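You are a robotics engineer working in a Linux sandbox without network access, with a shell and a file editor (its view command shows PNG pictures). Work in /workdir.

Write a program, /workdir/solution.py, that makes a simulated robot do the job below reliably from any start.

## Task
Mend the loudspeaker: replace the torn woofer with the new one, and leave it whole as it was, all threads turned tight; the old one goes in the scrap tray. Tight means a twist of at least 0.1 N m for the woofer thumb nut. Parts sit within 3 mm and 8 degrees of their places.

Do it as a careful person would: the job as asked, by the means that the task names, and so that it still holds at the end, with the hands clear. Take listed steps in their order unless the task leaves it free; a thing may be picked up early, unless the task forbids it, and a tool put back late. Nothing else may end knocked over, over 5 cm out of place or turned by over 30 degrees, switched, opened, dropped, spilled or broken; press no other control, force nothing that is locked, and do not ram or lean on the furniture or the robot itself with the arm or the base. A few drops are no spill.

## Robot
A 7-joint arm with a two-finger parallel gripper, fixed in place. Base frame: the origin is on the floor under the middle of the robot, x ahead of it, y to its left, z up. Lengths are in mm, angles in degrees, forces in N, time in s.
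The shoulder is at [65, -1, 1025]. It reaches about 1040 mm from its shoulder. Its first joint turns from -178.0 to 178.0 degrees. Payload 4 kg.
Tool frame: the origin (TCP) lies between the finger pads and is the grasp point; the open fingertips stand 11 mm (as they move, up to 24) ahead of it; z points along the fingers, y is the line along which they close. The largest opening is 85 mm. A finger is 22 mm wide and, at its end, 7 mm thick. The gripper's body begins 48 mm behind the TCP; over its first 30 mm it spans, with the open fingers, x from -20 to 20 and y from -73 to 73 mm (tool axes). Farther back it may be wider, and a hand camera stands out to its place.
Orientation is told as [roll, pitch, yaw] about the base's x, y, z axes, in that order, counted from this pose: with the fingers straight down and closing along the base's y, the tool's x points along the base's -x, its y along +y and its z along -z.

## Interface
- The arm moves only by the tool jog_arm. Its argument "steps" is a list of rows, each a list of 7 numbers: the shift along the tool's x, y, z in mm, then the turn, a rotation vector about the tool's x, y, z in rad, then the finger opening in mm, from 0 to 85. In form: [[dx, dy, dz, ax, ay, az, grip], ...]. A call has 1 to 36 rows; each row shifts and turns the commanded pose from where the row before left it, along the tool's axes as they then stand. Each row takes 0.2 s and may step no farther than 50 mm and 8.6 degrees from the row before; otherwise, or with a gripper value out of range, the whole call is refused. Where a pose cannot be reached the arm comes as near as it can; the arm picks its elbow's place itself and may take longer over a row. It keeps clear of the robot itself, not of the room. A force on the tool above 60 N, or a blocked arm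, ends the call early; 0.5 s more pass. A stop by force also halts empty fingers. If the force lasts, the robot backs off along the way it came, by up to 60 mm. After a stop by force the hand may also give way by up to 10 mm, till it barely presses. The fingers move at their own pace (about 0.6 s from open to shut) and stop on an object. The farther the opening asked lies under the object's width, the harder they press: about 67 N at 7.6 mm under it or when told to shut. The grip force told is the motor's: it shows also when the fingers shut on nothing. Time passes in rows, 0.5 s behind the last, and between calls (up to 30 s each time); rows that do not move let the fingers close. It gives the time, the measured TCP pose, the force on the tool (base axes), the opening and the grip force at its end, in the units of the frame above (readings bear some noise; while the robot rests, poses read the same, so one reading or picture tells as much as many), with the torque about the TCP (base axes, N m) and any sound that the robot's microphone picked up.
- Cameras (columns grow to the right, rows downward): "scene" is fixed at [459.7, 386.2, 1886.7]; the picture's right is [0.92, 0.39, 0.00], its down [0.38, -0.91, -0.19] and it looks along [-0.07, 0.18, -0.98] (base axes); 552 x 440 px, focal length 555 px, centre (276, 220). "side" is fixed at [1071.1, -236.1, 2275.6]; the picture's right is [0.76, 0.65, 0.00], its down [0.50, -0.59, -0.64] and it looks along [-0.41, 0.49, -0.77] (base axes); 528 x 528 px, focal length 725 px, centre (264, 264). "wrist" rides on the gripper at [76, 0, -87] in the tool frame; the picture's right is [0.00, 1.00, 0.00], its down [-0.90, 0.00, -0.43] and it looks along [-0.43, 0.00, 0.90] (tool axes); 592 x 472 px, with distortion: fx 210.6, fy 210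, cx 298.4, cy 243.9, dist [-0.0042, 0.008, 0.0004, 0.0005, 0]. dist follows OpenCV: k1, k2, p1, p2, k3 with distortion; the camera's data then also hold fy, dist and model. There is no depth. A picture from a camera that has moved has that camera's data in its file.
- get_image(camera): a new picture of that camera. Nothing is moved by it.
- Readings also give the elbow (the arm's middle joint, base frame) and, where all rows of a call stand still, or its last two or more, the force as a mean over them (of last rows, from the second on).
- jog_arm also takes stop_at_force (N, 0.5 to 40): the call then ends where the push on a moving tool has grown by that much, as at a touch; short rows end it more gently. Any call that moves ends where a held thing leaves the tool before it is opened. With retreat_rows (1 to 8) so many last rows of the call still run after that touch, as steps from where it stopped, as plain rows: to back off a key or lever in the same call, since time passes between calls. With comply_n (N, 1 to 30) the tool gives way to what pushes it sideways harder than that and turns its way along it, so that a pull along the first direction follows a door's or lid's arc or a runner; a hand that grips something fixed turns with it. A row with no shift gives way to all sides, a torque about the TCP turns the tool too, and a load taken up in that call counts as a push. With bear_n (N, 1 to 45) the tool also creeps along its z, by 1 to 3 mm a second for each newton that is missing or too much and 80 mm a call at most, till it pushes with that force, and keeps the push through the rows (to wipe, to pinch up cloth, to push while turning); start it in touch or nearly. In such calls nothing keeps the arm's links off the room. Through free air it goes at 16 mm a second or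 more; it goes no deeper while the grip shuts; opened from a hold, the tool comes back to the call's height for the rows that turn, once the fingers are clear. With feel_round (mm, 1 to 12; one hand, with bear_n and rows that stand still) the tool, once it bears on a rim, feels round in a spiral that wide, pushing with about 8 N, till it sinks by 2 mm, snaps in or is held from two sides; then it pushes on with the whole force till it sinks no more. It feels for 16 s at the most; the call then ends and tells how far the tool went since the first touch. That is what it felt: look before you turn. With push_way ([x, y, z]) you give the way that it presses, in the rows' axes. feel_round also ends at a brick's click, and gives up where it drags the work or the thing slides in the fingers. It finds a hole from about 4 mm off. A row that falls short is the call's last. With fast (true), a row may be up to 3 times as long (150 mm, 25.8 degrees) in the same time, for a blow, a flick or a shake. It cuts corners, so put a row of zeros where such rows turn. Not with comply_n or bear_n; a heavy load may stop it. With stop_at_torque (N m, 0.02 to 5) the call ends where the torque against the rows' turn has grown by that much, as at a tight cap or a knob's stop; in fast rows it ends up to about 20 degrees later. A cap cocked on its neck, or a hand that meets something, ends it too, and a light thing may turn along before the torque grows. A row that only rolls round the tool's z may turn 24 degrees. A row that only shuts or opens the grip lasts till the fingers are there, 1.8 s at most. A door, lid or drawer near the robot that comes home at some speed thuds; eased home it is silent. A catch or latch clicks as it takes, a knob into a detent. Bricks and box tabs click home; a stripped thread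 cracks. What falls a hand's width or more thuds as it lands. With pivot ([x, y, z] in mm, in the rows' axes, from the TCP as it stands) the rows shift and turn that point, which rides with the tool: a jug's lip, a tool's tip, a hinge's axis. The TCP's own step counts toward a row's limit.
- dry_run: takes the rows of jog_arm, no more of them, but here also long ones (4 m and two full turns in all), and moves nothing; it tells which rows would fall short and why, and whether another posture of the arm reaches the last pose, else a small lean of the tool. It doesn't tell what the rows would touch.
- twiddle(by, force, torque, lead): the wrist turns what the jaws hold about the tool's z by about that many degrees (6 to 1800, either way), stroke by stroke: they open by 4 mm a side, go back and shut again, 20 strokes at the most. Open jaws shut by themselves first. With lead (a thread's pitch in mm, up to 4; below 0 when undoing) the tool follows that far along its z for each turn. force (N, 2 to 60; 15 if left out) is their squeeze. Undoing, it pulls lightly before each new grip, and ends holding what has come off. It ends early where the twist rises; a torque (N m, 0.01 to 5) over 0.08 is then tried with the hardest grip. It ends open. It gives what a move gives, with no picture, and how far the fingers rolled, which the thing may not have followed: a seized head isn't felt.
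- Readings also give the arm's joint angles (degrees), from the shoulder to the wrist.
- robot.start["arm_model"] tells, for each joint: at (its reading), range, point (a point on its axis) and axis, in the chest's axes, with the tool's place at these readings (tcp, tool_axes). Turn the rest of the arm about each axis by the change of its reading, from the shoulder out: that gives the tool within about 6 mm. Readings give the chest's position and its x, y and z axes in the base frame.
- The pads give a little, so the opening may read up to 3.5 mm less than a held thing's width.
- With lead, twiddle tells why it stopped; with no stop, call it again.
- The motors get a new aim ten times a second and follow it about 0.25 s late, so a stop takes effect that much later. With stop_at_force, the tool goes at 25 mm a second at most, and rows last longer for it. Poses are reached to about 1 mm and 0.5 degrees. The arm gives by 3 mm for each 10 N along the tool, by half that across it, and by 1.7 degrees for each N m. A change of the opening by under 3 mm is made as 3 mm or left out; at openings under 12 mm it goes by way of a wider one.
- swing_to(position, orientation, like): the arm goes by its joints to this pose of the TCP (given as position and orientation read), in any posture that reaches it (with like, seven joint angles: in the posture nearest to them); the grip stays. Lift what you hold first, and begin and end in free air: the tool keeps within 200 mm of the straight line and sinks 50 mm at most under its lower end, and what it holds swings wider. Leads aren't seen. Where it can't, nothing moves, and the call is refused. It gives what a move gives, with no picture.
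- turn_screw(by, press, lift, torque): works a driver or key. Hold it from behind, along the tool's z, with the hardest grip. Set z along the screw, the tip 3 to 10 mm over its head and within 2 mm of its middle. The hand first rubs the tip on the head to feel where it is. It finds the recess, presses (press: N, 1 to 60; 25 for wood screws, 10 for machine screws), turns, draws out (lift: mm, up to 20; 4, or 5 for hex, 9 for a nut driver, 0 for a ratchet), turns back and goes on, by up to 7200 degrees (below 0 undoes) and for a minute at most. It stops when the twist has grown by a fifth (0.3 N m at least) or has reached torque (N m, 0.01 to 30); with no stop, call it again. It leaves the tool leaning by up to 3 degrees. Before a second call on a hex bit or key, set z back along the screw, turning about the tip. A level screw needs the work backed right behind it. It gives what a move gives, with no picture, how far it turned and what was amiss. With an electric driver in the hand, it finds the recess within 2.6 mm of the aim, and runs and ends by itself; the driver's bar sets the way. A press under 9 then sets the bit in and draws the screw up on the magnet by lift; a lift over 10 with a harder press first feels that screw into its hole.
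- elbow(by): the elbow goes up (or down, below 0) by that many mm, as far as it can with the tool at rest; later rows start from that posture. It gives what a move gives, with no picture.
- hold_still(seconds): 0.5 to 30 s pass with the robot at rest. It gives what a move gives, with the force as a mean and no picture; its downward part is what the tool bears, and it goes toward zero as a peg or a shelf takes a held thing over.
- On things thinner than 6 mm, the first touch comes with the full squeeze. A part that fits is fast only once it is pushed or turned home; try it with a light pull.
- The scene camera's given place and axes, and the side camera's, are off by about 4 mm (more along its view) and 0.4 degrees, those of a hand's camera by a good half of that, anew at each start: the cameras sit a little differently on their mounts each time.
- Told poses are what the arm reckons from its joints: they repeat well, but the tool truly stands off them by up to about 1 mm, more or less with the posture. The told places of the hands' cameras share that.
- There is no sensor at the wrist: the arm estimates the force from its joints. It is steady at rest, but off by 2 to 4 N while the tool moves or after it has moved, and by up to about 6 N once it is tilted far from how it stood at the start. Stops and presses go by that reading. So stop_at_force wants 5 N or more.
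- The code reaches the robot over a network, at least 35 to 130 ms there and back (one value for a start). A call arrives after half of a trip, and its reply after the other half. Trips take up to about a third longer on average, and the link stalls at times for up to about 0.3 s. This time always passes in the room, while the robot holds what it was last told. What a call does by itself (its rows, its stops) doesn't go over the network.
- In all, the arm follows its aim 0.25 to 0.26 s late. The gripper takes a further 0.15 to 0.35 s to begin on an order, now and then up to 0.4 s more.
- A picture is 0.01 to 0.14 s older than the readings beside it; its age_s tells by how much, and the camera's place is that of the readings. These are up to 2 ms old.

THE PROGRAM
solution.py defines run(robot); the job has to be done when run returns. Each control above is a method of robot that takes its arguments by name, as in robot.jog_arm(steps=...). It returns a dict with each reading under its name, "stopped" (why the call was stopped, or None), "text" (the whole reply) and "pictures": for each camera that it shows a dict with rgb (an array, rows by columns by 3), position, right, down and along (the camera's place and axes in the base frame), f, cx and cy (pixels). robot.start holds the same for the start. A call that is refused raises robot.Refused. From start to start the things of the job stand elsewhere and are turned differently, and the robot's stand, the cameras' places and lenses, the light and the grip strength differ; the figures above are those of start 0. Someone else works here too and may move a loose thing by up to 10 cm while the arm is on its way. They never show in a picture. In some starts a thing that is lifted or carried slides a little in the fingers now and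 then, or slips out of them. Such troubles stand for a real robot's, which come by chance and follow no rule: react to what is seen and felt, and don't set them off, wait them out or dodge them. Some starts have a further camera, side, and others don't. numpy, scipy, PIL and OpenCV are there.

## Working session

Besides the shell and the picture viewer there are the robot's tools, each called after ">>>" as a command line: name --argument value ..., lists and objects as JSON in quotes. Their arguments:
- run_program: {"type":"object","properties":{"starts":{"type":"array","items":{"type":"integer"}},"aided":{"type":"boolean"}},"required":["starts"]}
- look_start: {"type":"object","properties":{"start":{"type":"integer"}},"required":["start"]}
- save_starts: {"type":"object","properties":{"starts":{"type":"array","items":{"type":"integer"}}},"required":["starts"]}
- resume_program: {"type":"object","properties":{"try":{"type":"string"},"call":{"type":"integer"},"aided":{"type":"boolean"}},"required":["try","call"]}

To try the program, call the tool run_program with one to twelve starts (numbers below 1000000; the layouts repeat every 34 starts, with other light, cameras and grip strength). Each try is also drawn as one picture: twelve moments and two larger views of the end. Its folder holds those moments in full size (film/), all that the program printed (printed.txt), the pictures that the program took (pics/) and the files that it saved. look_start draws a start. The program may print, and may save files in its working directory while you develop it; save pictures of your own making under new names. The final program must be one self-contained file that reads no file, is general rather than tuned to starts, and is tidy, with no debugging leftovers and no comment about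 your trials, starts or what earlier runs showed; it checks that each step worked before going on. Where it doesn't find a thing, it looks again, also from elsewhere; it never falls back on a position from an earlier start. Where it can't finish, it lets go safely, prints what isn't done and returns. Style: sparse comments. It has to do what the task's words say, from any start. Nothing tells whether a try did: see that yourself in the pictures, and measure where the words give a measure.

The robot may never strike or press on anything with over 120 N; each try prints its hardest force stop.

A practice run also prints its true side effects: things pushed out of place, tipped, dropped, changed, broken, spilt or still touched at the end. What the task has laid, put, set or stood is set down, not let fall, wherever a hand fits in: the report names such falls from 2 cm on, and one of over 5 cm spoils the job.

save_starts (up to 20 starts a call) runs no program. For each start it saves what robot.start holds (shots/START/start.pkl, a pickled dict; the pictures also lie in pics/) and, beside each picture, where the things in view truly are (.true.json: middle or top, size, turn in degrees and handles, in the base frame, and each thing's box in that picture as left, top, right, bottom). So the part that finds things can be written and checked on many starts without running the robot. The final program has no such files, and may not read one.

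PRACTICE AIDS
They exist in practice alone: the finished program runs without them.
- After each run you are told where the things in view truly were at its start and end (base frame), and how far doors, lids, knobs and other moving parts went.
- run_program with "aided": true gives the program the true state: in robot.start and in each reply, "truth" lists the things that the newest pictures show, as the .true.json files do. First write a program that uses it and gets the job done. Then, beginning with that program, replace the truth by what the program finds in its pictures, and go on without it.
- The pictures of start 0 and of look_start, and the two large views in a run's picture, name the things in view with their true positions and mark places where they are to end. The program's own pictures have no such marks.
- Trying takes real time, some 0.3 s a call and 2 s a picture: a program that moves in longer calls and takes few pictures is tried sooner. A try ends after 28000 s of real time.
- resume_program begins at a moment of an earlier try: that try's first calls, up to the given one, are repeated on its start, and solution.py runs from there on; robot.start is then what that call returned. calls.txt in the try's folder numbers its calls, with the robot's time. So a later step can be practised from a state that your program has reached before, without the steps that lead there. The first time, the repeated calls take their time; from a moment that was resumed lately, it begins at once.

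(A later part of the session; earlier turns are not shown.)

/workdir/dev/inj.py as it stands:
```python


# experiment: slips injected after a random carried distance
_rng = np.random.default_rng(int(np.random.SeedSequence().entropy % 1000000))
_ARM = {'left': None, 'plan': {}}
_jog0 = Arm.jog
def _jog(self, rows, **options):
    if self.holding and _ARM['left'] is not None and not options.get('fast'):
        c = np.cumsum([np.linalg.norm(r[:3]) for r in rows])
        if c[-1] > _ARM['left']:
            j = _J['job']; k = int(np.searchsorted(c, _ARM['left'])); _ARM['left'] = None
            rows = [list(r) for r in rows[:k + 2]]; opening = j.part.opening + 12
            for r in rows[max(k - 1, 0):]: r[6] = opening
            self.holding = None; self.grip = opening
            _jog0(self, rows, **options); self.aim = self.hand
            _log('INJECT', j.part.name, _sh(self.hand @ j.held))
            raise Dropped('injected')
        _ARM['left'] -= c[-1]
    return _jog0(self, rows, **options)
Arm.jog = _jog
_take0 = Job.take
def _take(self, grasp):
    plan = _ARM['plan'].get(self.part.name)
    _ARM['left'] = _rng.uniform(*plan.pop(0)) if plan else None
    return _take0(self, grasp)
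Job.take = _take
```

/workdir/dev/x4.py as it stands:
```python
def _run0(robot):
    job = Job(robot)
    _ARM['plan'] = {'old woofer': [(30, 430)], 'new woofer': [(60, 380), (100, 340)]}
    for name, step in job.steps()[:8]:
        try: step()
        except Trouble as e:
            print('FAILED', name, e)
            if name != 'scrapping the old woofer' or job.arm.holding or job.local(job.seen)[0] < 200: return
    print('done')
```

>>> run_program --starts '[0,1,2,5,7,8,9,10,12,13,16,19]' --aided true

```text
start 0: the program ran to its end; ended at 1064 s after 421 calls; force stops 0; side effects: none; picture: runs/020_start0/film.png
truly, at the start (base frame, mm): new woofer middle [-6.0, 606.0, 790.0], turned 73.0 degrees; woofer thumb nut middle [173.0, 533.0, 872.0], turned 0.0 degrees; woofer thumb nut middle [173.0, 637.0, 872.0], turned 0.0 degrees; woofer thumb nut middle [277.0, 533.0, 872.0], turned 0.0 degrees; woofer thumb nut middle [277.0, 637.0, 872.0], turned 0.0 degrees; speaker guard middle [225.0, 585.0, 878.0], turned 0.0 degrees; torn woofer middle [225.0, 585.0, 840.0], turned 0.0 degrees; scrap tray top [530.0, 600.0, 763.0], turned 0.0 degrees; loudspeaker middle [265.0, 585.0, 816.0], turned 0.0 degrees; repair board middle [240.0, 565.0, 754.0], turned 0.0 degrees
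truly, at the end (base frame, mm): new woofer middle [226.0, 585.0, 840.0], turned -180.0 degrees; woofer thumb nut middle [146.0, 544.0, 869.0], turned 161.0 degrees; woofer thumb nut middle [146.0, 628.0, 869.0], turned 169.0 degrees; woofer thumb nut middle [304.0, 544.0, 869.0], turned 155.0 degrees; woofer thumb nut middle [303.0, 629.0, 869.0], turned 164.0 degrees; speaker guard middle [-201.0, 529.0, 774.0], turned 0.0 degrees; torn woofer middle [530.0, 604.0, 794.0], turned -1.0 degrees; scrap tray top [530.0, 600.0, 763.0], turned 0.0 degrees; loudspeaker middle [265.0, 585.0, 816.0], turned 0.0 degrees; repair board middle [240.0, 565.0, 754.0], turned 0.0 degrees; pencil middle [25.0, 790.0, 753.0], turned 0.0 degrees; scrap tray middle [530.0, 600.0, 771.0], turned 0.0 degrees; pencil middle [1.0, 790.0, 753.0], turned 0.0 degrees; pencil middle [-23.0, 790.0, 753.0], turned 0.0 degrees; pencil middle [-47.0, 790.0, 753.0], turned 0.0 degrees; speaker leaflet middle [575.0, 778.0, 893.0], turned 0.0 degrees
truly, parts that move: heavy stapler lever turns from 0 (shut) to 32 (open) degrees: -0 at the start, -0 to -0 on the way, -0 at the end; label printer print key slides from 0 (shut) to 3 (open) mm: -0 at the start, -0 to -0 on the way, -0 at the end; postal scale tare key slides from 0 (shut) to 3 (open) mm: -0 at the start, -0 to -0 on the way, -0 at the end; postal scale power key slides from 0 (shut) to 3 (open) mm: -0 at the start, -0 to -0 on the way, -0 at the end; hole punch lever turns from 0 (shut) to 34 (open) degrees: -0 at the start, -0 to -0 on the way, -0 at the end; adding machine four key slides from 0 (shut) to 3 (open) mm: -0 at the start, -0 to -0 on the way, -0 at the end; adding machine five key slides from 0 (shut) to 3 (open) mm: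 -0 at the start, -0 to -0 on the way, -0 at the end; adding machine six key slides from 0 (shut) to 3 (open) mm: -0 at the start, -0 to -0 on the way, -0 at the end
done

start 1: the program ran to its end; ended at 1087 s after 401 calls; force stops 0; side effects: none; picture: runs/020_start1/film.png
truly, at the start (base frame, mm): new woofer middle [-13.0, 656.0, 790.0], turned -93.0 degrees; woofer thumb nut middle [173.0, 533.0, 872.0], turned 0.0 degrees; woofer thumb nut middle [173.0, 637.0, 872.0], turned 0.0 degrees; woofer thumb nut middle [277.0, 533.0, 872.0], turned 0.0 degrees; woofer thumb nut middle [277.0, 637.0, 872.0], turned 0.0 degrees; speaker guard middle [225.0, 585.0, 878.0], turned 0.0 degrees; torn woofer middle [225.0, 585.0, 840.0], turned 0.0 degrees; scrap tray top [530.0, 600.0, 763.0], turned 0.0 degrees
truly, at the end (base frame, mm): new woofer middle [-13.0, 656.0, 790.0], turned -93.0 degrees; woofer thumb nut middle [146.0, 543.0, 869.0], turned 160.0 degrees; woofer thumb nut middle [145.0, 627.0, 869.0], turned 169.0 degrees; woofer thumb nut middle [304.0, 543.0, 869.0], turned -134.0 degrees; woofer thumb nut middle [304.0, 627.0, 869.0], turned 166.0 degrees; speaker guard middle [-203.0, 532.0, 774.0], turned 0.0 degrees; torn woofer middle [241.0, 595.0, 875.0], turned 0.0 degrees; scrap tray top [530.0, 600.0, 763.0], turned 0.0 degrees; loudspeaker middle [265.0, 585.0, 816.0], turned 0.0 degrees; repair board middle [240.0, 565.0, 754.0], turned 0.0 degrees; pencil middle [25.0, 790.0, 753.0], turned 0.0 degrees; pencil middle [1.0, 790.0, 753.0], turned 0.0 degrees; pencil middle [-23.0, 790.0, 753.0], turned 0.0 degrees; pencil middle [-47.0, 790.0, 753.0], turned 0.0 degrees; scrap tray middle [530.0, 600.0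, 771.0], turned 0.0 degrees; heavy stapler lever middle [165.0, 987.0, 954.0], turned to -0.0 degrees (shut 0.0, open 32.0)
truly, parts that move: heavy stapler lever turns from 0 (shut) to 32 (open) degrees: -0 at the start, -0 to -0 on the way, -0 at the end; label printer print key slides from 0 (shut) to 3 (open) mm: -0 at the start, -0 to -0 on the way, -0 at the end; postal scale tare key slides from 0 (shut) to 3 (open) mm: -0 at the start, -0 to -0 on the way, -0 at the end; postal scale power key slides from 0 (shut) to 3 (open) mm: -0 at the start, -0 to -0 on the way, -0 at the end; hole punch lever turns from 0 (shut) to 34 (open) degrees: -0 at the start, -0 to -0 on the way, -0 at the end
FAILED scrapping the old woofer the old woofer cannot be got at

start 2: the program ran to its end; ended at 1124 s after 403 calls; force stops 0; side effects: none; picture: runs/020_start2/film.png
truly, at the start (base frame, mm): new woofer middle [410.0, 550.0, 790.0], turned 3.0 degrees; woofer thumb nut middle [464.0, 361.0, 872.0], turned -45.0 degrees; woofer thumb nut middle [537.0, 434.0, 872.0], turned -45.0 degrees; woofer thumb nut middle [537.0, 287.0, 872.0], turned -45.0 degrees; woofer thumb nut middle [611.0, 361.0, 872.0], turned -45.0 degrees; speaker guard middle [537.0, 361.0, 878.0], turned -45.0 degrees; torn woofer middle [537.0, 361.0, 840.0], turned -45.0 degrees; scrap tray top [764.0, 156.0, 763.0], turned -45.0 degrees; loudspeaker middle [566.0, 332.0, 816.0], turned -45.0 degrees; repair board middle [534.0, 336.0, 754.0], turned -45.0 degrees
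truly, at the end (base frame, mm): new woofer middle [410.0, 550.0, 790.0], turned 3.0 degrees; woofer thumb nut middle [451.0, 387.0, 869.0], turned 79.0 degrees; woofer thumb nut middle [511.0, 446.0, 869.0], turned 119.0 degrees; woofer thumb nut middle [563.0, 275.0, 869.0], turned 80.0 degrees; woofer thumb nut middle [622.0, 334.0, 869.0], turned 107.0 degrees; speaker guard middle [203.0, 617.0, 774.0], turned -45.0 degrees; torn woofer middle [544.0, 345.0, 875.0], turned -45.0 degrees; scrap tray top [764.0, 156.0, 763.0], turned -45.0 degrees; loudspeaker middle [566.0, 332.0, 816.0], turned -45.0 degrees; repair board middle [534.0, 336.0, 754.0], turned -45.0 degrees; pencil middle [541.0, 647.0, 753.0], turned -45.0 degrees; pencil middle [524.0, 664.0, 753.0], turned -45.0 degrees; pencil middle [507.0, 681.0, 753.0], turned -45.0 degrees; scrap tray middle [764.0, 156.0, 771.0], turned -45.0 degrees; pencil middle [490.0, 698.0, 753.0], turned -45.0 degrees; label cassette middle [424.0, 735.0, 774.0], turned -45.0 degrees
truly, parts that move: heavy stapler lever turns from 0 (shut) to 32 (open) degrees: -0 at the start, -0 to -0 on the way, -0 at the end; postal scale tare key slides from 0 (shut) to 3 (open) mm: -0 at the start, -0 to -0 on the way, -0 at the end; label printer print key slides from 0 (shut) to 3 (open) mm: -0 at the start, -0 to -0 on the way, -0 at the end; hole punch lever turns from 0 (shut) to 34 (open) degrees: -0 at the start, -0 to -0 on the way, -0 at the end
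FAILED scrapping the old woofer the old woofer cannot be got at

start 5: the program ran to its end; ended at 1116 s after 484 calls; force stops 0; side effects: none; picture: runs/020_start5/film.png
truly, at the start (base frame, mm): new woofer middle [288.0, 409.0, 790.0], turned -151.0 degrees; woofer thumb nut middle [393.0, 219.0, 872.0], turned -45.0 degrees; woofer thumb nut middle [467.0, 293.0, 872.0], turned -45.0 degrees; woofer thumb nut middle [467.0, 146.0, 872.0], turned -45.0 degrees; woofer thumb nut middle [540.0, 219.0, 872.0], turned -45.0 degrees; speaker guard middle [467.0, 219.0, 878.0], turned -45.0 degrees; torn woofer middle [467.0, 219.0, 840.0], turned -45.0 degrees; scrap tray top [693.0, 14.0, 763.0], turned -45.0 degrees; loudspeaker middle [495.0, 191.0, 816.0], turned -45.0 degrees; repair board middle [463.0, 195.0, 754.0], turned -45.0 degrees
truly, at the end (base frame, mm): new woofer middle [467.0, 218.0, 840.0], turned -135.0 degrees; woofer thumb nut middle [382.0, 244.0, 869.0], turned 72.0 degrees; woofer thumb nut middle [440.0, 304.0, 869.0], turned 0.0 degrees; woofer thumb nut middle [493.0, 132.0, 869.0], turned 29.0 degrees; woofer thumb nut middle [553.0, 192.0, 869.0], turned -33.0 degrees; speaker guard middle [104.0, 502.0, 774.0], turned -45.0 degrees; torn woofer middle [693.0, 15.0, 794.0], turned -135.0 degrees; scrap tray top [693.0, 14.0, 763.0], turned -45.0 degrees; loudspeaker middle [495.0, 190.0, 816.0], turned -45.0 degrees; repair board middle [463.0, 194.0, 754.0], turned -45.0 degrees; pencil middle [470.0, 506.0, 753.0], turned -45.0 degrees; scrap tray middle [693.0, 14.0, 771.0], turned -45.0 degrees; pencil middle [453.0, 523.0, 753.0], turned -45.0 degrees; pencil middle [436.0, 540.0, 753.0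], turned -45.0 degrees; pencil middle [419.0, 557.0, 753.0], turned -45.0 degrees; speaker leaflet middle [851.0, 109.0, 893.0], turned -45.0 degrees
truly, parts that move: heavy stapler lever turns from 0 (shut) to 32 (open) degrees: -0 at the start, -0 to -0 on the way, -0 at the end; label printer print key slides from 0 (shut) to 3 (open) mm: -0 at the start, -0 to -0 on the way, -0 at the end; postal scale pan slides from 0 (shut) to 12 (open) mm: 0.5 at the start, 0.5 to 0.5 on the way, 0.5 at the end; hole punch lever turns from 0 (shut) to 34 (open) degrees: -0 at the start, -0 to -0 on the way, -0 at the end; hole punch chad tray slides from 0 (shut) to 120 (open) mm: 0 at the start, 0 to 0 on the way, 0 at the end
done

start 7: the program ran to its end; ended at 1259 s after 503 calls; force stops 1, the hardest at 66 N; side effects: none; picture: runs/020_start7/film.png
truly, at the start (base frame, mm): new woofer middle [280.0, 348.0, 790.0], turned -179.0 degrees; woofer thumb nut middle [393.0, 219.0, 872.0], turned -45.0 degrees; woofer thumb nut middle [467.0, 293.0, 872.0], turned -45.0 degrees; woofer thumb nut middle [467.0, 146.0, 872.0], turned -45.0 degrees; woofer thumb nut middle [540.0, 219.0, 872.0], turned -45.0 degrees; speaker guard middle [467.0, 219.0, 878.0], turned -45.0 degrees; torn woofer middle [467.0, 219.0, 840.0], turned -45.0 degrees; scrap tray top [693.0, 14.0, 763.0], turned -45.0 degrees
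truly, at the end (base frame, mm): new woofer middle [467.0, 217.0, 840.0], turned 135.0 degrees; woofer thumb nut middle [382.0, 245.0, 869.0], turned 56.0 degrees; woofer thumb nut middle [441.0, 304.0, 869.0], turned -10.0 degrees; woofer thumb nut middle [494.0, 133.0, 869.0], turned 61.0 degrees; woofer thumb nut middle [553.0, 192.0, 869.0], turned 23.0 degrees; speaker guard middle [131.0, 476.0, 774.0], turned -45.0 degrees; torn woofer middle [693.0, 14.0, 794.0], turned 45.0 degrees; scrap tray top [719.0, -3.0, 763.0], turned -46.0 degrees; loudspeaker middle [496.0, 190.0, 816.0], turned -45.0 degrees; repair board middle [463.0, 194.0, 754.0], turned -45.0 degrees; pencil middle [470.0, 506.0, 753.0], turned -45.0 degrees; pencil middle [453.0, 523.0, 753.0], turned -45.0 degrees; pencil middle [436.0, 540.0, 753.0], turned -45.0 degrees; scrap tray middle [719.0, -3.0, 771.0], turned -46.0 degrees; pencil middle [419.0, 557.0, 753.0], turned -45.0 degrees; speaker leaflet middle [851.0, 109.0, 893.0], turned -45.0 degrees
truly, parts that move: heavy stapler lever turns from 0 (shut) to 32 (open) degrees: -0 at the start, -0 to -0 on the way, -0 at the end; label printer print key slides from 0 (shut) to 3 (open) mm: -0 at the start, -0 to -0 on the way, -0 at the end; postal scale tare key slides from 0 (shut) to 3 (open) mm: -0 at the start, -0 to -0 on the way, -0 at the end; postal scale power key slides from 0 (shut) to 3 (open) mm: -0 at the start, -0 to -0 on the way, -0 at the end; hole punch lever turns from 0 (shut) to 34 (open) degrees: -0 at the start, -0 to -0 on the way, -0 at the end
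done

start 8: the program ran to its end; ended at 1052 s after 424 calls; force stops 0; side effects: none; picture: runs/020_start8/film.png
truly, at the start (base frame, mm): new woofer middle [317.0, 500.0, 790.0], turned -59.0 degrees; woofer thumb nut middle [393.0, 290.0, 872.0], turned -45.0 degrees; woofer thumb nut middle [467.0, 363.0, 872.0], turned -45.0 degrees; woofer thumb nut middle [467.0, 216.0, 872.0], turned -45.0 degrees; woofer thumb nut middle [540.0, 290.0, 872.0], turned -45.0 degrees; speaker guard middle [467.0, 290.0, 878.0], turned -45.0 degrees; torn woofer middle [467.0, 290.0, 840.0], turned -45.0 degrees; scrap tray top [693.0, 85.0, 763.0], turned -45.0 degrees; loudspeaker middle [495.0, 262.0, 816.0], turned -45.0 degrees; repair board middle [463.0, 265.0, 754.0], turned -45.0 degrees; pencil middle [470.0, 576.0, 753.0], turned -45.0 degrees; pencil middle [453.0, 593.0, 753.0], turned -45.0 degrees
truly, at the end (base frame, mm): new woofer middle [467.0, 289.0, 840.0], turned -45.0 degrees; woofer thumb nut middle [382.0, 315.0, 869.0], turned 28.0 degrees; woofer thumb nut middle [441.0, 375.0, 869.0], turned -21.0 degrees; woofer thumb nut middle [494.0, 204.0, 869.0], turned 38.0 degrees; woofer thumb nut middle [554.0, 263.0, 869.0], turned -31.0 degrees; speaker guard middle [110.0, 568.0, 774.0], turned -45.0 degrees; torn woofer middle [693.0, 85.0, 794.0], turned 45.0 degrees; scrap tray top [693.0, 84.0, 763.0], turned -45.0 degrees; loudspeaker middle [495.0, 261.0, 816.0], turned -45.0 degrees; repair board middle [463.0, 265.0, 754.0], turned -45.0 degrees; pencil middle [470.0, 576.0, 753.0], turned -45.0 degrees; scrap tray middle [693.0, 84.0, 771.0], turned -45.0 degrees; pencil middle [453.0, 593.0, 753.0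], turned -45.0 degrees; pencil middle [436.0, 610.0, 753.0], turned -45.0 degrees; pencil middle [419.0, 627.0, 753.0], turned -45.0 degrees; speaker leaflet middle [851.0, 179.0, 893.0], turned -45.0 degrees
truly, parts that move: heavy stapler lever turns from 0 (shut) to 32 (open) degrees: -0 at the start, -0 to -0 on the way, -0 at the end; label printer print key slides from 0 (shut) to 3 (open) mm: -0 at the start, -0 to -0 on the way, -0 at the end; postal scale tare key slides from 0 (shut) to 3 (open) mm: -0 at the start, -0 to -0 on the way, -0 at the end; postal scale power key slides from 0 (shut) to 3 (open) mm: -0 at the start, -0 to -0 on the way, -0 at the end; hole punch lever turns from 0 (shut) to 34 (open) degrees: -0 at the start, -0 to -0 on the way, -0 at the end; adding machine zero key slides from 0 (shut) to 3 (open) mm: -0 at the start, -0 to -0 on the way, -0 at the end; adding machine total key slides from 0 (shut) to 3 (open) mm: -0 at the start, -0 to -0 on the way, -0 at the end; adding machine one key slides from 0 (shut) to 3 (open) mm: -0 at the start, -0 to -0 on the way, -0 at the end
done

start 9: the program ran to its end; ended at 838 s after 346 calls; force stops 0; side effects: spk torn was dropped, not set down; picture: runs/020_start9/film.png
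truly, at the start (base frame, mm): new woofer middle [95.0, 521.0, 790.0], turned -131.0 degrees; woofer thumb nut middle [273.0, 483.0, 872.0], turned 0.0 degrees; woofer thumb nut middle [273.0, 587.0, 872.0], turned 0.0 degrees; woofer thumb nut middle [377.0, 483.0, 872.0], turned 0.0 degrees; woofer thumb nut middle [377.0, 587.0, 872.0], turned 0.0 degrees; speaker guard middle [325.0, 535.0, 878.0], turned 0.0 degrees; torn woofer middle [325.0, 535.0, 840.0], turned 0.0 degrees; scrap tray top [630.0, 550.0, 763.0], turned 0.0 degrees; loudspeaker middle [365.0, 535.0, 816.0], turned 0.0 degrees; repair board middle [340.0, 515.0, 754.0], turned 0.0 degrees
truly, at the end (base frame, mm): new woofer middle [326.0, 534.0, 840.0], turned -89.0 degrees; woofer thumb nut middle [246.0, 492.0, 869.0], turned -134.0 degrees; woofer thumb nut middle [246.0, 577.0, 869.0], turned 162.0 degrees; woofer thumb nut middle [404.0, 492.0, 869.0], turned -128.0 degrees; woofer thumb nut middle [405.0, 576.0, 869.0], turned 153.0 degrees; speaker guard middle [-102.0, 479.0, 774.0], turned 0.0 degrees; torn woofer middle [632.0, 552.0, 794.0], turned 1.0 degrees; scrap tray top [630.0, 550.0, 763.0], turned 0.0 degrees; loudspeaker middle [366.0, 534.0, 816.0], turned 0.0 degrees; repair board middle [340.0, 515.0, 754.0], turned 0.0 degrees; pencil middle [125.0, 740.0, 753.0], turned 0.0 degrees; scrap tray middle [630.0, 550.0, 771.0], turned 0.0 degrees; pencil middle [101.0, 740.0, 753.0], turned 0.0 degrees; pencil middle [77.0, 740.0, 753.0], turned 0.0 degrees; pencil middle [53.0, 740.0, 753.0], turned 0.0 degrees; speaker leaflet middle [675.0, 728.0, 893.0], turned 0.0 degrees
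truly, parts that move: heavy stapler lever turns from 0 (shut) to 32 (open) degrees: -0 at the start, -0 to -0 on the way, -0 at the end; label printer print key slides from 0 (shut) to 3 (open) mm: -0 at the start, -0 to -0 on the way, -0 at the end; postal scale tare key slides from 0 (shut) to 3 (open) mm: -0 at the start, -0 to -0 on the way, -0 at the end; postal scale power key slides from 0 (shut) to 3 (open) mm: -0 at the start, -0 to -0 on the way, -0 at the end; hole punch lever turns from 0 (shut) to 34 (open) degrees: -0 at the start, -0 to -0 on the way, -0 at the end; adding machine four key slides from 0 (shut) to 3 (open) mm: -0 at the start, -0 to -0 on the way, -0 at the end; adding machine five key slides from 0 (shut) to 3 (open) mm: -0 at the start, -0 to -0 on the way, -0 at the end; adding machine six key slides from 0 (shut) to 3 (open) mm: -0 at the start, -0 to -0 on the way, -0 at the end
done

start 10: the program ran to its end; ended at 1028 s after 414 calls; force stops 0; side effects: spk torn was dropped, not set down; picture: runs/020_start10/film.png
truly, at the start (base frame, mm): new woofer middle [417.0, 537.0, 790.0], turned 109.0 degrees; woofer thumb nut middle [464.0, 361.0, 872.0], turned -45.0 degrees; woofer thumb nut middle [537.0, 434.0, 872.0], turned -45.0 degrees; woofer thumb nut middle [537.0, 287.0, 872.0], turned -45.0 degrees; woofer thumb nut middle [611.0, 361.0, 872.0], turned -45.0 degrees; speaker guard middle [537.0, 361.0, 878.0], turned -45.0 degrees; torn woofer middle [537.0, 361.0, 840.0], turned -45.0 degrees; scrap tray top [764.0, 156.0, 763.0], turned -45.0 degrees
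truly, at the end (base frame, mm): new woofer middle [537.0, 359.0, 840.0], turned 135.0 degrees; woofer thumb nut middle [427.0, 412.0, 769.0], turned -60.0 degrees; woofer thumb nut middle [521.0, 446.0, 868.0], turned 45.0 degrees; woofer thumb nut middle [563.0, 276.0, 869.0], turned 115.0 degrees; woofer thumb nut middle [622.0, 334.0, 869.0], turned 119.0 degrees; speaker guard middle [211.0, 609.0, 774.0], turned -46.0 degrees; torn woofer middle [764.0, 161.0, 794.0], turned -45.0 degrees; scrap tray top [764.0, 156.0, 763.0], turned -45.0 degrees; loudspeaker middle [566.0, 332.0, 816.0], turned -45.0 degrees; repair board middle [534.0, 336.0, 754.0], turned -45.0 degrees; pencil middle [541.0, 647.0, 753.0], turned -45.0 degrees; scrap tray middle [764.0, 156.0, 771.0], turned -45.0 degrees; pencil middle [524.0, 664.0, 753.0], turned -45.0 degrees; pencil middle [507.0, 681.0, 753.0], turned -45.0 degrees; pencil middle [490.0, 698.0, 753.0], turned -45.0 degrees; speaker leaflet middle [922.0, 250.0, 893.0], turned -45.0 degrees
truly, parts that move: heavy stapler lever turns from 0 (shut) to 32 (open) degrees: -0 at the start, -0 to -0 on the way, -0 at the end; label printer print key slides from 0 (shut) to 3 (open) mm: -0 at the start, -0 to -0 on the way, -0 at the end; postal scale tare key slides from 0 (shut) to 3 (open) mm: -0 at the start, -0 to -0 on the way, -0 at the end; postal scale power key slides from 0 (shut) to 3 (open) mm: -0 at the start, -0 to -0 on the way, -0 at the end; hole punch lever turns from 0 (shut) to 34 (open) degrees: -0 at the start, -0 to -0 on the way, -0 at the end; hole punch chad tray slides from 0 (shut) to 120 (open) mm: 0 at the start, 0 to 0 on the way, 0 at the end; adding machine power key slides from 0 (shut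) to 3 (open) mm: -0 at the start, -0 to -0 on the way, -0 at the end
done

start 12: the program ran to its end; ended at 873 s after 363 calls; force stops 0; side effects: spk torn was dropped, not set down; picture: runs/020_start12/film.png
truly, at the start (base frame, mm): new woofer middle [325.0, 420.0, 790.0], turned -142.0 degrees; woofer thumb nut middle [428.0, 325.0, 872.0], turned -45.0 degrees; woofer thumb nut middle [502.0, 399.0, 872.0], turned -45.0 degrees; woofer thumb nut middle [502.0, 252.0, 872.0], turned -45.0 degrees; woofer thumb nut middle [576.0, 325.0, 872.0], turned -45.0 degrees; speaker guard middle [502.0, 325.0, 878.0], turned -45.0 degrees; torn woofer middle [502.0, 325.0, 840.0], turned -45.0 degrees; scrap tray top [728.0, 120.0, 763.0], turned -45.0 degrees
truly, at the end (base frame, mm): new woofer middle [502.0, 323.0, 840.0], turned -135.0 degrees; woofer thumb nut middle [417.0, 350.0, 869.0], turned 28.0 degrees; woofer thumb nut middle [476.0, 410.0, 869.0], turned -16.0 degrees; woofer thumb nut middle [529.0, 239.0, 869.0], turned 37.0 degrees; woofer thumb nut middle [588.0, 299.0, 869.0], turned -16.0 degrees; speaker guard middle [187.0, 561.0, 774.0], turned -45.0 degrees; torn woofer middle [731.0, 124.0, 794.0], turned -45.0 degrees; scrap tray top [728.0, 120.0, 763.0], turned -45.0 degrees; loudspeaker middle [531.0, 296.0, 816.0], turned -45.0 degrees; repair board middle [499.0, 300.0, 754.0], turned -45.0 degrees; pencil middle [506.0, 612.0, 753.0], turned -45.0 degrees; scrap tray middle [728.0, 120.0, 771.0], turned -45.0 degrees; pencil middle [489.0, 629.0, 753.0], turned -45.0 degrees; pencil middle [472.0, 646.0, 753.0], turned -45.0 degrees; pencil middle [455.0, 663.0, 753.0], turned -45.0 degrees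; speaker leaflet middle [886.0, 215.0, 893.0], turned -45.0 degrees
truly, parts that move: heavy stapler lever turns from 0 (shut) to 32 (open) degrees: -0 at the start, -0 to -0 on the way, -0 at the end; label printer print key slides from 0 (shut) to 3 (open) mm: -0 at the start, -0 to -0 on the way, -0 at the end; postal scale tare key slides from 0 (shut) to 3 (open) mm: -0 at the start, -0 to -0 on the way, -0 at the end; hole punch lever turns from 0 (shut) to 34 (open) degrees: -0 at the start, -0 to -0 on the way, -0 at the end; adding machine three key slides from 0 (shut) to 3 (open) mm: -0 at the start, -0 to -0 on the way, -0 at the end; adding machine plus key slides from 0 (shut) to 3 (open) mm: -0 at the start, -0 to -0 on the way, -0 at the end; adding machine five key slides from 0 (shut) to 3 (open) mm: -0 at the start, -0 to -0 on the way, -0 at the end; adding machine six key slides from 0 (shut) to 3 (open) mm: -0 at the start, -0 to -0 on the way, -0 at the end
done

start 13: the program ran to its end; ended at 980 s after 397 calls; force stops 0; side effects: none; picture: runs/020_start13/film.png
truly, at the start (base frame, mm): new woofer middle [73.0, 662.0, 790.0], turned -74.0 degrees; woofer thumb nut middle [223.0, 533.0, 872.0], turned 0.0 degrees; woofer thumb nut middle [223.0, 637.0, 872.0], turned 0.0 degrees; woofer thumb nut middle [327.0, 533.0, 872.0], turned 0.0 degrees; woofer thumb nut middle [327.0, 637.0, 872.0], turned 0.0 degrees; speaker guard middle [275.0, 585.0, 878.0], turned 0.0 degrees; torn woofer middle [275.0, 585.0, 840.0], turned 0.0 degrees; scrap tray top [580.0, 600.0, 763.0], turned 0.0 degrees
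truly, at the end (base frame, mm): new woofer middle [276.0, 585.0, 840.0], turned -90.0 degrees; woofer thumb nut middle [196.0, 542.0, 869.0], turned 161.0 degrees; woofer thumb nut middle [197.0, 627.0, 869.0], turned 160.0 degrees; woofer thumb nut middle [355.0, 542.0, 869.0], turned -134.0 degrees; woofer thumb nut middle [354.0, 627.0, 869.0], turned 172.0 degrees; speaker guard middle [-115.0, 534.0, 774.0], turned -1.0 degrees; torn woofer middle [581.0, 602.0, 794.0], turned 0.0 degrees; scrap tray top [577.0, 603.0, 763.0], turned 0.0 degrees; loudspeaker middle [316.0, 585.0, 816.0], turned 0.0 degrees; repair board middle [290.0, 565.0, 754.0], turned 0.0 degrees; pencil middle [75.0, 790.0, 753.0], turned 0.0 degrees; scrap tray middle [577.0, 603.0, 771.0], turned 0.0 degrees; pencil middle [51.0, 790.0, 753.0], turned 0.0 degrees; pencil middle [27.0, 790.0, 753.0], turned 0.0 degrees; pencil middle [3.0, 790.0, 753.0], turned 0.0 degrees; speaker leaflet middle [625.0, 778.0, 893.0], turned 0.0 degrees
truly, parts that move: heavy stapler lever turns from 0 (shut) to 32 (open) degrees: -0 at the start, -0 to -0 on the way, -0 at the end; adding machine one key slides from 0 (shut) to 3 (open) mm: -0 at the start, -0 to -0 on the way, -0 at the end; adding machine two key slides from 0 (shut) to 3 (open) mm: -0 at the start, -0 to -0 on the way, -0 at the end; adding machine three key slides from 0 (shut) to 3 (open) mm: -0 at the start, -0 to -0 on the way, -0 at the end; adding machine four key slides from 0 (shut) to 3 (open) mm: -0 at the start, -0 to -0 on the way, -0 at the end; adding machine plus key slides from 0 (shut) to 3 (open) mm: -0 at the start, -0 to -0 on the way, -0 at the end
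done

start 16: the program ran to its end; ended at 1007 s after 416 calls; force stops 0; side effects: none; picture: runs/020_start16/film.png
truly, at the start (base frame, mm): new woofer middle [256.0, 355.0, 790.0], turned 117.0 degrees; woofer thumb nut middle [358.0, 255.0, 872.0], turned -45.0 degrees; woofer thumb nut middle [431.0, 328.0, 872.0], turned -45.0 degrees; woofer thumb nut middle [431.0, 181.0, 872.0], turned -45.0 degrees; woofer thumb nut middle [505.0, 255.0, 872.0], turned -45.0 degrees; speaker guard middle [431.0, 255.0, 878.0], turned -45.0 degrees; torn woofer middle [431.0, 255.0, 840.0], turned -45.0 degrees; scrap tray top [658.0, 50.0, 763.0], turned -45.0 degrees
truly, at the end (base frame, mm): new woofer middle [431.0, 253.0, 840.0], turned 135.0 degrees; woofer thumb nut middle [346.0, 280.0, 869.0], turned 113.0 degrees; woofer thumb nut middle [405.0, 340.0, 869.0], turned 124.0 degrees; woofer thumb nut middle [458.0, 169.0, 869.0], turned 111.0 degrees; woofer thumb nut middle [516.0, 228.0, 869.0], turned 122.0 degrees; speaker guard middle [115.0, 493.0, 774.0], turned -45.0 degrees; torn woofer middle [665.0, 57.0, 794.0], turned 135.0 degrees; scrap tray top [654.0, 45.0, 763.0], turned -45.0 degrees; loudspeaker middle [460.0, 226.0, 816.0], turned -45.0 degrees; repair board middle [428.0, 230.0, 754.0], turned -45.0 degrees; pencil middle [435.0, 541.0, 753.0], turned -45.0 degrees; scrap tray middle [654.0, 45.0, 771.0], turned -45.0 degrees; pencil middle [418.0, 558.0, 753.0], turned -45.0 degrees; pencil middle [401.0, 575.0, 753.0], turned -45.0 degrees; pencil middle [384.0, 592.0, 753.0], turned -45.0 degrees; speaker leaflet middle [816.0, 144.0, 893.0], turned -45.0 degrees
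truly, parts that move: heavy stapler lever turns from 0 (shut) to 32 (open) degrees: -0 at the start, -0 to -0 on the way, -0 at the end; label printer print key slides from 0 (shut) to 3 (open) mm: -0 at the start, -0 to -0 on the way, -0 at the end; postal scale tare key slides from 0 (shut) to 3 (open) mm: -0 at the start, -0 to -0 on the way, -0 at the end; postal scale power key slides from 0 (shut) to 3 (open) mm: -0 at the start, -0 to -0 on the way, -0 at the end; hole punch lever turns from 0 (shut) to 34 (open) degrees: -0 at the start, -0 to -0 on the way, -0 at the end; hole punch chad tray slides from 0 (shut) to 120 (open) mm: 0 at the start, 0 to 0 on the way, 0 at the end
done

start 19: the program ran to its end; ended at 929 s after 379 calls; force stops 0; side effects: spk torn was dropped, not set down; picture: runs/020_start19/film.png
truly, at the start (base frame, mm): new woofer middle [434.0, 470.0, 790.0], turned 23.0 degrees; woofer thumb nut middle [535.0, 290.0, 872.0], turned -45.0 degrees; woofer thumb nut middle [608.0, 364.0, 872.0], turned -45.0 degrees; woofer thumb nut middle [608.0, 216.0, 872.0], turned -45.0 degrees; woofer thumb nut middle [682.0, 290.0, 872.0], turned -45.0 degrees; speaker guard middle [608.0, 290.0, 878.0], turned -45.0 degrees; torn woofer middle [608.0, 290.0, 840.0], turned -45.0 degrees; scrap tray top [834.0, 85.0, 763.0], turned -45.0 degrees; loudspeaker middle [636.0, 262.0, 816.0], turned -45.0 degrees; repair board middle [605.0, 265.0, 754.0], turned -45.0 degrees
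truly, at the end (base frame, mm): new woofer middle [608.0, 289.0, 840.0], turned 45.0 degrees; woofer thumb nut middle [523.0, 316.0, 869.0], turned 117.0 degrees; woofer thumb nut middle [583.0, 375.0, 869.0], turned 117.0 degrees; woofer thumb nut middle [634.0, 204.0, 869.0], turned 114.0 degrees; woofer thumb nut middle [693.0, 263.0, 869.0], turned 130.0 degrees; speaker guard middle [255.0, 568.0, 774.0], turned -45.0 degrees; torn woofer middle [834.0, 87.0, 794.0], turned -45.0 degrees; scrap tray top [834.0, 85.0, 763.0], turned -45.0 degrees; loudspeaker middle [637.0, 261.0, 816.0], turned -45.0 degrees; repair board middle [604.0, 265.0, 754.0], turned -45.0 degrees; pencil middle [612.0, 576.0, 753.0], turned -45.0 degrees; scrap tray middle [834.0, 85.0, 771.0], turned -45.0 degrees; pencil middle [595.0, 593.0, 753.0], turned -45.0 degrees; pencil middle [578.0, 610.0, 753.0], turned -45.0 degrees; pencil middle [561.0, 627.0, 753.0], turned -45.0 degrees; speaker leaflet middle [992.0, 180.0, 893.0], turned -45.0 degrees
truly, parts that move: heavy stapler lever turns from 0 (shut) to 32 (open) degrees: -0 at the start, -0 to -0 on the way, -0 at the end; label printer print key slides from 0 (shut) to 3 (open) mm: -0 at the start, -0 to -0 on the way, -0 at the end; postal scale tare key slides from 0 (shut) to 3 (open) mm: -0 at the start, -0 to -0 on the way, -0 at the end; hole punch lever turns from 0 (shut) to 34 (open) degrees: -0 at the start, -0 to -0 on the way, -0 at the end; adding machine zero key slides from 0 (shut) to 3 (open) mm: -0 at the start, -0 to -0 on the way, -0 at the end; adding machine total key slides from 0 (shut) to 3 (open) mm: -0 at the start, -0 to -0 on the way, -0 at the end; adding machine one key slides from 0 (shut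) to 3 (open) mm: -0 at the start, -0 to -0 on the way, -0 at the end; adding machine two key slides from 0 (shut) to 3 (open) mm: -0 at the start, -0 to -0 on the way, -0 at the end
done
```

```bash
cd /workdir; for s in 1 2; do echo "== $s"; python3 dev/dg.py runs/020_start$s INJECT 14 | cut -c1-200; done; echo "== 7"; python3 dev/dg.py runs/020_start7 INJECT 40 | cut -c1-200
```

```text
== 1
INJECT old woofer (109.0 5.7 74.3 y0.2 t0.1,0.0)
252 TRUE tor(16,9,16)/31
258 spot_fallen [(5.9 9.4 33.1 y0.2 t0.2,-31.1) 0.52]
268 !  stand_up Trouble the old woofer cannot be stood up
278 spot_fallen [(5.8 9.7 32.8 y89.7 t0.2,-31.0) 0.63]
287 !  stand_up Trouble the old woofer cannot be stood up
297 spot_fallen [(5.7 9.7 32.8 y89.6 t0.2,-31.0) 0.61]
306 !  stand_up Trouble the old woofer cannot be stood up
316 spot_fallen [(5.9 10.0 32.8 y89.7 t0.2,-30.9) 0.61]
325 !  stand_up Trouble the old woofer cannot be stood up
335 spot_fallen [(5.8 10.2 32.7 y89.8 t0.2,-30.9) 0.61]
344 !  stand_up Trouble the old woofer cannot be stood up
354 spot_fallen [(5.8 10.0 32.7 y89.8 t0.2,-30.9) 0.59]
363 !  stand_up Trouble the old woofer cannot be stood up
== 2
INJECT old woofer (56.1 2.9 75.4 y-0.0 t-0.1,-0.1)
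251 TRUE tor(16,-5,16)/31
257 spot_fallen [(6.3 -5.7 33.0 y-0.0 t0.2,-31.2) 0.72]
267 !  stand_up Trouble the old woofer cannot be stood up
277 spot_fallen [(6.3 -6.0 32.7 y89.8 t0.3,-31.0) 0.71]
286 !  stand_up Trouble the old woofer cannot be stood up
296 spot_fallen [(6.1 -6.4 32.7 y89.8 t0.3,-30.8) 0.71]
305 !  stand_up Trouble the old woofer cannot be stood up
315 spot_fallen [(6.3 -6.5 32.6 y89.8 t0.4,-30.9) 0.72]
325 !  stand_up Trouble the old woofer cannot be stood up
335 spot_fallen [(6.1 -6.5 32.6 y89.8 t0.3,-30.9) 0.73]
345 !  stand_up Trouble the old woofer cannot be stood up
355 spot_fallen [(6.1 -6.6 32.3 y89.8 t0.1,-30.7) 0.70]
365 !  stand_up Trouble the old woofer cannot be stood up
== 7
INJECT old woofer (277.8 13.6 74.9 y-0.2 t-0.1,0.3)
254 TRUE tor(362,40,-54)/56 scr(334,21,-88)/0
260 spot_fallen [(327.3 -44.4 -78.2 y31.6 t75.7,-0.9) 0.30]
270 spot_fallen [(327.9 -43.1 -54.3 y6.0 t74.9,-1.3) 0.45]
280 spot_fallen [(331.5 -58.1 -121.2 y-45.6 t76.7,-3.7) 0.46]
#287 jog 6  t800 (334.1 -86.9 -74.1 y177.4 t31.6,-1.5) F [-4.4, 0.6, 7.0] gap 33.9 1.0 j7 -91.6 ez1288 ['stops so far: 1, the hardest at 66 N', 'row 2: passed its limit at 66 N (the readings are from 
#288 jog 9 stop_at_force=12 t802 (335.6 -86.9 -74.4 y177.3 t31.5,-1.6) F [-2.8, -0.4, 2.7] gap 38.1 0.3 j7 -91.6 ez1287 ['stops so far: 1, the hardest at 66 N', "row 3: changed by as much as was asked
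289 !  stand_up Trouble the old woofer could not be gripped
299 spot_fallen [(399.3 12.1 -69.3 y169.6 t0.5,74.7) 0.27]
309 spot_fallen [(378.9 39.9 -43.9 y178.0 t1.7,56.2) 0.51]
324 stand_up 
328 TRUE tor(305,12,-65)/0
334 spot_fallen [(305.5 12.7 -45.7 y10.4 t-1.0,-0.8) 0.80]
338 loc  (305.5 12.4 -45.7 y10.4 t-1.0,-0.8) q0.64
354 TRUE tor(304,15,-65)/0
359 spot [(334.9 24.3 -96.0 y88.8 t-0.0,0.0) 0.44]
366 spot [(333.9 24.6 -96.0 y88.8 t-0.0,0.0) 0.45]
373 spot [(333.6 25.0 -96.0 y88.8 t-0.0,0.0) 0.45]
387 spot [(304.1 15.0 -46.0 y90.0 t-0.0,0.0) 0.77]
392 loc  (304.2 14.9 -46.0 y0.2 t-0.0,0.0) q0.71
> fit_woofer  #392
407 spot [(-224.4 -40.3 -50.0 y45.8 t-0.0,0.0) 0.61]
412 loc  (-224.6 -40.7 -50.0 y-44.3 t-0.0,0.0) q0.62
INJECT new woofer (-113.6 -20.9 75.1 y-22.2 t-0.1,0.0)
419 !  seat Dropped injected
423 TRUE new(-170,-30,-60)/27
429 spot_fallen [(-178.3 -28.6 -42.4 y-34.5 t-0.8,-26.6) 0.63]
443 stand_up 
447 TRUE new(-209,0,-69)/0
453 spot_fallen [(-209.1 1.1 -49.2 y31.8 t-0.9,-1.3) 0.63]
457 loc  (-209.1 0.6 -49.2 y31.9 t-0.9,-1.3) q0.58
466 TRUE new(0,0,55)/1
466 check_grip  -> 0.55  held (-0.2 0.0 -20.1 y-0.0 t1.5,0.0)
INJECT new woofer (0.0 0.1 65.6 y-0.1 t0.8,0.2)
467 !  seat Dropped injected
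471 TRUE new(0,-1,-19)/0
477 spot_fallen [(0.4 -0.4 0.3 y-0.2 t-1.6,-0.2) 0.67]
481 loc  (0.4 -0.8 0.3 y-0.2 t-1.6,-0.2) q0.67
490 TRUE new(-1,1,55)/2
490 check_grip  -> 0.31  held (-0.1 0.6 -18.4 y-0.0 t1.3,-0.3)
```

```bash
cd /workdir && grep -E "^  #26[0-8] " runs/020_start1/log.txt | cut -c1-260; for s in 0 5 8 9 10 12 13 16 19; do echo "== $s"; python3 dev/dg.py runs/020_start$s INJECT 70 | grep -vE "check_grip|Dropped injected| loc |^>" | sed 's/spot_fallen/sf/; s/INJECT/\n  INJ/' | cut -c1-90 | tr '\n' ';' | sed 's/;  INJ/\n  INJ/g' | cut -c1-420; echo; done
```

```text
  #260 jog 25  t693 (-23.6 9.1 95.0 y90.5 t-0.0,-32.3) F [-1.0, 0.0, 0.7] Tz 0.3 gap 38.4 0.1 j7 68.0 ez1306 
  #261 jog 2 stop_at_force=15 t694 (-23.4 9.2 80.4 y90.3 t-0.0,-32.3) F [-0.3, -1.0, -0.6] Tz 0.45 gap 38.4 0.0 j7 66.6 ez1302 
  #262 jog 1  t695 (-15.5 9.1 68.8 y90.3 t-0.0,-32.2) F [1.2, 0.1, 3.5] Tz 0.25 gap 38.4 0.0 j7 66.2 ez1297 
  #263 jog 2  t696 (-15.8 9.2 69.1 y90.3 t-0.0,-32.2) F [0.9, 0.3, 3.0] Tz 0.24 gap 38.4 0.1 j7 66.2 ez1299 
  #264 jog 6  t698 (-15.6 9.6 67.5 y90.8 t0.1,-31.8) F [-1.0, 0.0, 1.0] Tz 0.38 gap 38.4 0.0 j7 66.8 ez1299 
  #265 jog 5 stop_at_force=12 t700 (-4.7 8.7 50.0 y90.8 t0.1,-31.8) F [-0.3, -0.5, 1.7] Tz 0.26 gap 38.4 0.1 j7 66.0 ez1293 
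  #266 jog 1  t701 (-5.1 9.6 50.0 y90.6 t0.5,-31.6) F [0.9, 0.4, 1.3] Tz -0.06 gap 22.1 47.5 j7 65.7 ez1294 
  #267 jog 1  t702 (-5.1 9.6 50.1 y90.6 t0.5,-31.6) F [0.3, 0.3, 1.0] Tz 0.18 gap 38.4 0.2 j7 65.7 ez1294 
  #268 jog 1  t703 (-22.9 9.3 78.9 y90.6 t0.3,-31.6) F [1.5, 0.2, 0.0] Tz 0.22 gap 38.4 0.0 j7 67.0 ez1302 
== 0

  INJ old woofer (55.1 2.4 74.8 y-0.0 t0.1,0.1);250 TRUE nut(77,44,11)/7 tor(11,0,-2)/9;256 sf [(7.5 2.5 17.4 y-6.8 t-5.9,-6.7) 0.81];276 TRUE tor(306,17,-65)/0;279 spot [(303.7 14.6 -96.0 y-0.4 t-0.0,0.0) 0.49];299 spot [(-231.2 21.9 -50.0 y73.1 t-0.0,0.0) 0.63];
  INJ new woofer (-0.3 0.7 75.1 y-0.1 t-0.3,0.1);316 TRUE new(-15,1,16)/31;322 sf [(-5.9 2.2 33.0 y0.0 t-0.2,31.0) 0.68];336 stand_up ;340 TRUE new(-210,0,-69)/0;346 sf [(-210.7 -0.1 -49.4 y58.9 t-0.4,-1.9) 0.63];
  INJ new woofer (-158.3 -0.8 74.7 y-23.0 t-0.4,-1.6);363 TRUE new(-149,4,-58)/35;369 sf [(-160.3 2.6 -41.9 y-20.7 t7.4,-33.6) 0.67];386 stand_up ;390 TRUE new(-210,-1,-69)/0;396 sf [(-210.2 -0.9 -48.9 y26.0 t-1.0,-1.0) 0.65];409 TRUE new(0,0,55)/1;412 TRUE new(0,0,9)/1;421 TRUE new(1,-1,-19)/0;

== 5

  INJ old woofer (82.2 4.2 74.8 y0.1 t-0.0,0.0);314 TRUE tor(16,-3,16)/31;320 sf [(5.7 -2.8 33.2 y-0.1 t0.0,-30.9) 0.64];334 stand_up ;338 TRUE tor(305,17,-65)/0;344 sf [(304.4 16.9 -45.1 y11.3 t-0.6,-0.8) 0.83];371 spot [(301.0 15.9 -96.0 y89.8 t-0.0,0.0) 0.47];391 spot [(-260.3 8.0 -50.0 y73.7 t-0.0,0.0) 0.66];
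  INJ new woofer (-144.6 5.2 74.8 y-9.0 t0.2,0.4);407 TRUE new(-203,10,-69)/0;413 sf [(-203.5 10.3 -48.8 y-12.8 t-1.4,-0.5) 0.67];
  INJ new woofer (-58.9 4.5 75.3 y-3.7 t-0.7,-0.2);430 TRUE new(-148,44,-58)/40;436 sf [(-157.6 52.5 -43.0 y11.8 t-26.4,-29.9) 0.59];450 stand_up ;454 TRUE new(-209,1,-69)/0;460 sf [(-210.3 0.6 -48.9 y119.3 t-1.0,-1.2) 0.66];473 TRUE new(1,0,55)/1;476 TRUE new(0,1,8)/1;484 TRUE new(1,0,-19)/0;

== 8

  INJ old woofer (249.7 10.8 74.7 y-0.1 t-0.2,0.2);255 TRUE tor(221,11,-43)/70;261 sf [(237.4 14.3 -36.9 y10.7 t-13.0,69.0) 0.57];275 stand_up ;279 TRUE tor(306,13,-65)/0;285 sf [(305.8 13.4 -45.6 y17.1 t-0.4,-0.5) 0.92];310 spot [(301.7 13.9 -96.0 y89.7 t-0.0,-0.0) 0.56];330 spot [(-254.5 44.3 -50.0 y75.9 t-0.0,-0.0) 0.74];
  INJ new woofer (-84.6 14.1 74.6 y-4.7 t0.2,0.1);346 TRUE new(-142,45,-58)/34;352 sf [(-152.7 46.7 -42.1 y1.8 t-5.4,-33.2) 0.77];367 stand_up ;371 TRUE new(-209,0,-69)/0;378 sf [(-209.9 -0.4 -49.4 y80.2 t-0.6,-0.3) 0.75];
  INJ new woofer (-130.8 -0.7 75.1 y-5.8 t-0.3,-0.2);393 TRUE new(-151,18,-61)/22;399 sf [(-158.6 18.1 -42.3 y0.5 t-2.9,-22.0) 0.77];412 TRUE new(0,0,56)/0;415 TRUE new(1,0,9)/0;424 TRUE new(0,0,-19)/0;

== 9

  INJ old woofer (305.9 17.2 75.2 y-0.2 t-0.2,-0.1);247 TRUE tor(285,15,-65)/0;253 sf [(284.8 16.1 -44.6 y-0.4 t-1.1,0.4) 0.84];273 TRUE tor(307,16,-65)/0;276 spot [(305.5 15.7 -96.0 y89.8 t0.0,-0.0) 0.49];296 spot [(-230.6 -12.8 -50.0 y48.8 t-0.0,-0.0) 0.62];310 TRUE new(-1,0,57)/0;
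  INJ new woofer (0.1 -0.1 61.7 y0.1 t-0.4,-0.2);315 TRUE new(-1,-1,-19)/0;321 sf [(-0.4 0.1 0.4 y-0.0 t-0.7,-0.7) 0.70];335 TRUE new(-1,0,55)/1;338 TRUE new(-1,-1,8)/1;346 TRUE new(0,-1,-19)/0;

== 10

  INJ old woofer (302.4 17.3 75.5 y0.1 t-0.1,0.2);253 TRUE tor(297,19,-65)/0;259 sf [(295.8 19.0 -45.3 y1.7 t-0.5,-0.5) 0.87];279 TRUE tor(302,19,-65)/0;282 spot [(302.0 12.6 -96.0 y89.9 t-0.0,-0.0) 0.50];295 spot [(301.9 19.6 -46.0 y90.2 t-0.0,-0.0) 0.82];315 spot [(-210.2 39.6 -50.0 y64.1 t-0.0,-0.0) 0.65];
  INJ new woofer (-78.4 14.7 74.8 y-10.1 t0.2,-0.0);333 TRUE new(-143,54,-58)/39 nut(-114,-42,-90)/180 nut(-70,49,10)/0;339 sf [(-154.0 57.9 -42.4 y14.4 t-12.5,-36.6) 0.66];353 stand_up ;357 TRUE new(-210,-1,-69)/0;364 sf [(-210.8 -0.7 -49.0 y11.0 t-1.2,-0.9) 0.68];
  INJ new woofer (-158.2 -0.5 75.3 y8.3 t-1.0,-0.5);379 TRUE new(-200,-2,-69)/0;385 sf [(-201.1 -1.8 -48.8 y10.8 t-1.5,-0.4) 0.66];398 TRUE new(0,1,54)/2;401 TRUE new(-1,1,9)/1;#409 jog 3 bear_n=8 feel_round=4 t1024 (0.7 1.8 19.7 y3.3 t-5.0,-0.9) F [-1.2, 1.1, -1.1] ;414 TRUE new(1,-1,-19)/0 nut(-72,49,9)/90;

== 12

  INJ old woofer (277.8 16.0 74.0 y0.1 t0.2,0.1);257 TRUE tor(279,18,-65)/0;263 sf [(277.9 17.8 -45.6 y-1.7 t-1.0,-0.2) 0.89];283 TRUE tor(304,19,-65)/0;288 spot [(301.5 15.2 -96.0 y89.7 t0.0,-0.0) 0.66];311 spot [(-192.9 -57.2 -50.0 y82.9 t-0.0,-0.0) 0.70];325 TRUE new(-1,0,56)/0;
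  INJ new woofer (0.5 0.6 47.3 y-0.0 t0.1,-0.2);330 TRUE new(0,0,-19)/0;336 sf [(0.1 0.0 -0.1 y0.4 t-0.6,-0.5) 0.74];350 TRUE new(0,0,56)/1;353 TRUE new(0,0,8)/1;363 TRUE new(1,-1,-19)/0;

== 13

  INJ old woofer (304.1 18.4 26.3 y0.1 t0.4,-0.1);248 TRUE tor(319,18,-65)/0 scr(301,19,-88)/0;254 sf [(319.2 17.6 -45.8 y19.5 t-0.2,0.1) 0.87];274 TRUE tor(305,18,-65)/0;277 spot [(301.6 19.9 -96.0 y90.3 t0.0,-0.0) 0.52];300 spot [(-202.2 76.7 -50.0 y16.3 t0.0,-0.0) 0.72];305 TRUE new(-242,-6,-69)/0;315 spot [(-243.1 -5.9 -50.0 y14.9 t0.0,-0.0) 0.74];329 TRUE new(0,-1,55)/0;
  INJ new woofer (-0.3 -0.9 61.4 y-0.3 t-0.1,-0.2);334 TRUE new(0,0,-19)/0;340 sf [(-0.6 -0.9 0.1 y0.0 t-0.2,-0.4) 0.72];353 TRUE new(1,1,55)/0;356 TRUE new(0,0,10)/1;
  INJ new woofer (0.1 0.1 5.3 y-0.0 t-0.1,0.2);363 TRUE new(1,2,-19)/0;369 sf [(0.3 1.3 0.6 y0.2 t-0.2,-1.0) 0.73];384 TRUE new(0,0,55)/1;387 TRUE new(0,1,10)/1;397 TRUE new(1,1,-19)/0;

== 16

  INJ old woofer (305.0 27.6 44.6 y-0.1 t0.1,0.1);255 TRUE tor(298,-18,-54)/56 scr(305,11,-88)/0;261 sf [(294.3 -60.1 -86.3 y-21.1 t70.4,-0.4) 0.34];271 sf [(323.5 -77.2 -136.1 y-43.8 t72.1,-5.7) 0.34];281 sf [(297.4 -35.5 -45.4 y-0.4 t55.0,-0.4) 0.58];295 stand_up ;299 TRUE tor(305,24,-65)/0;305 sf [(304.9 23.9 -45.6 y15.4 t-1.5,-0.2) 0.81];330 spot [(301.3 9.2 -96.0 y89.8 t0.0,-0.0) 0.47];345 spot [(304.2 25.8 -46.
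  INJ new woofer (-0.1 0.0 61.6 y-0.4 t-0.4,0.2);384 TRUE new(0,0,-19)/0;390 sf [(-0.6 0.4 0.6 y-0.3 t-1.8,0.6) 0.72];404 TRUE new(1,0,55)/2;407 TRUE new(0,2,9)/1;416 TRUE new(1,0,-19)/0;

== 19

  INJ old woofer (304.0 16.6 75.8 y-0.0 t-0.1,0.1);250 TRUE tor(301,16,-65)/0;256 sf [(301.0 16.8 -45.6 y-2.5 t-0.6,-0.6) 0.82];276 TRUE tor(304,16,-65)/0;279 spot [(303.7 15.7 -96.0 y90.0 t-0.0,0.0) 0.53];299 spot [(-250.2 4.5 -50.0 y67.7 t-0.0,0.0) 0.67];
  INJ new woofer (-55.0 0.9 74.6 y-5.2 t0.3,0.2);315 TRUE new(-93,2,31)/0;321 sf [(-92.6 2.1 50.2 y-8.2 t-0.1,0.2) 0.65];334 TRUE new(-1,0,55)/0;337 TRUE new(0,1,8)/1;
  INJ new woofer (-0.1 0.5 5.6 y0.0 t0.1,-0.5);347 TRUE new(-1,0,-19)/0;353 sf [(0.3 0.5 0.2 y0.2 t-0.6,-0.5) 0.70];366 TRUE new(-1,2,58)/0;369 TRUE new(-1,0,9)/0;379 TRUE new(0,0,-19)/0;
```

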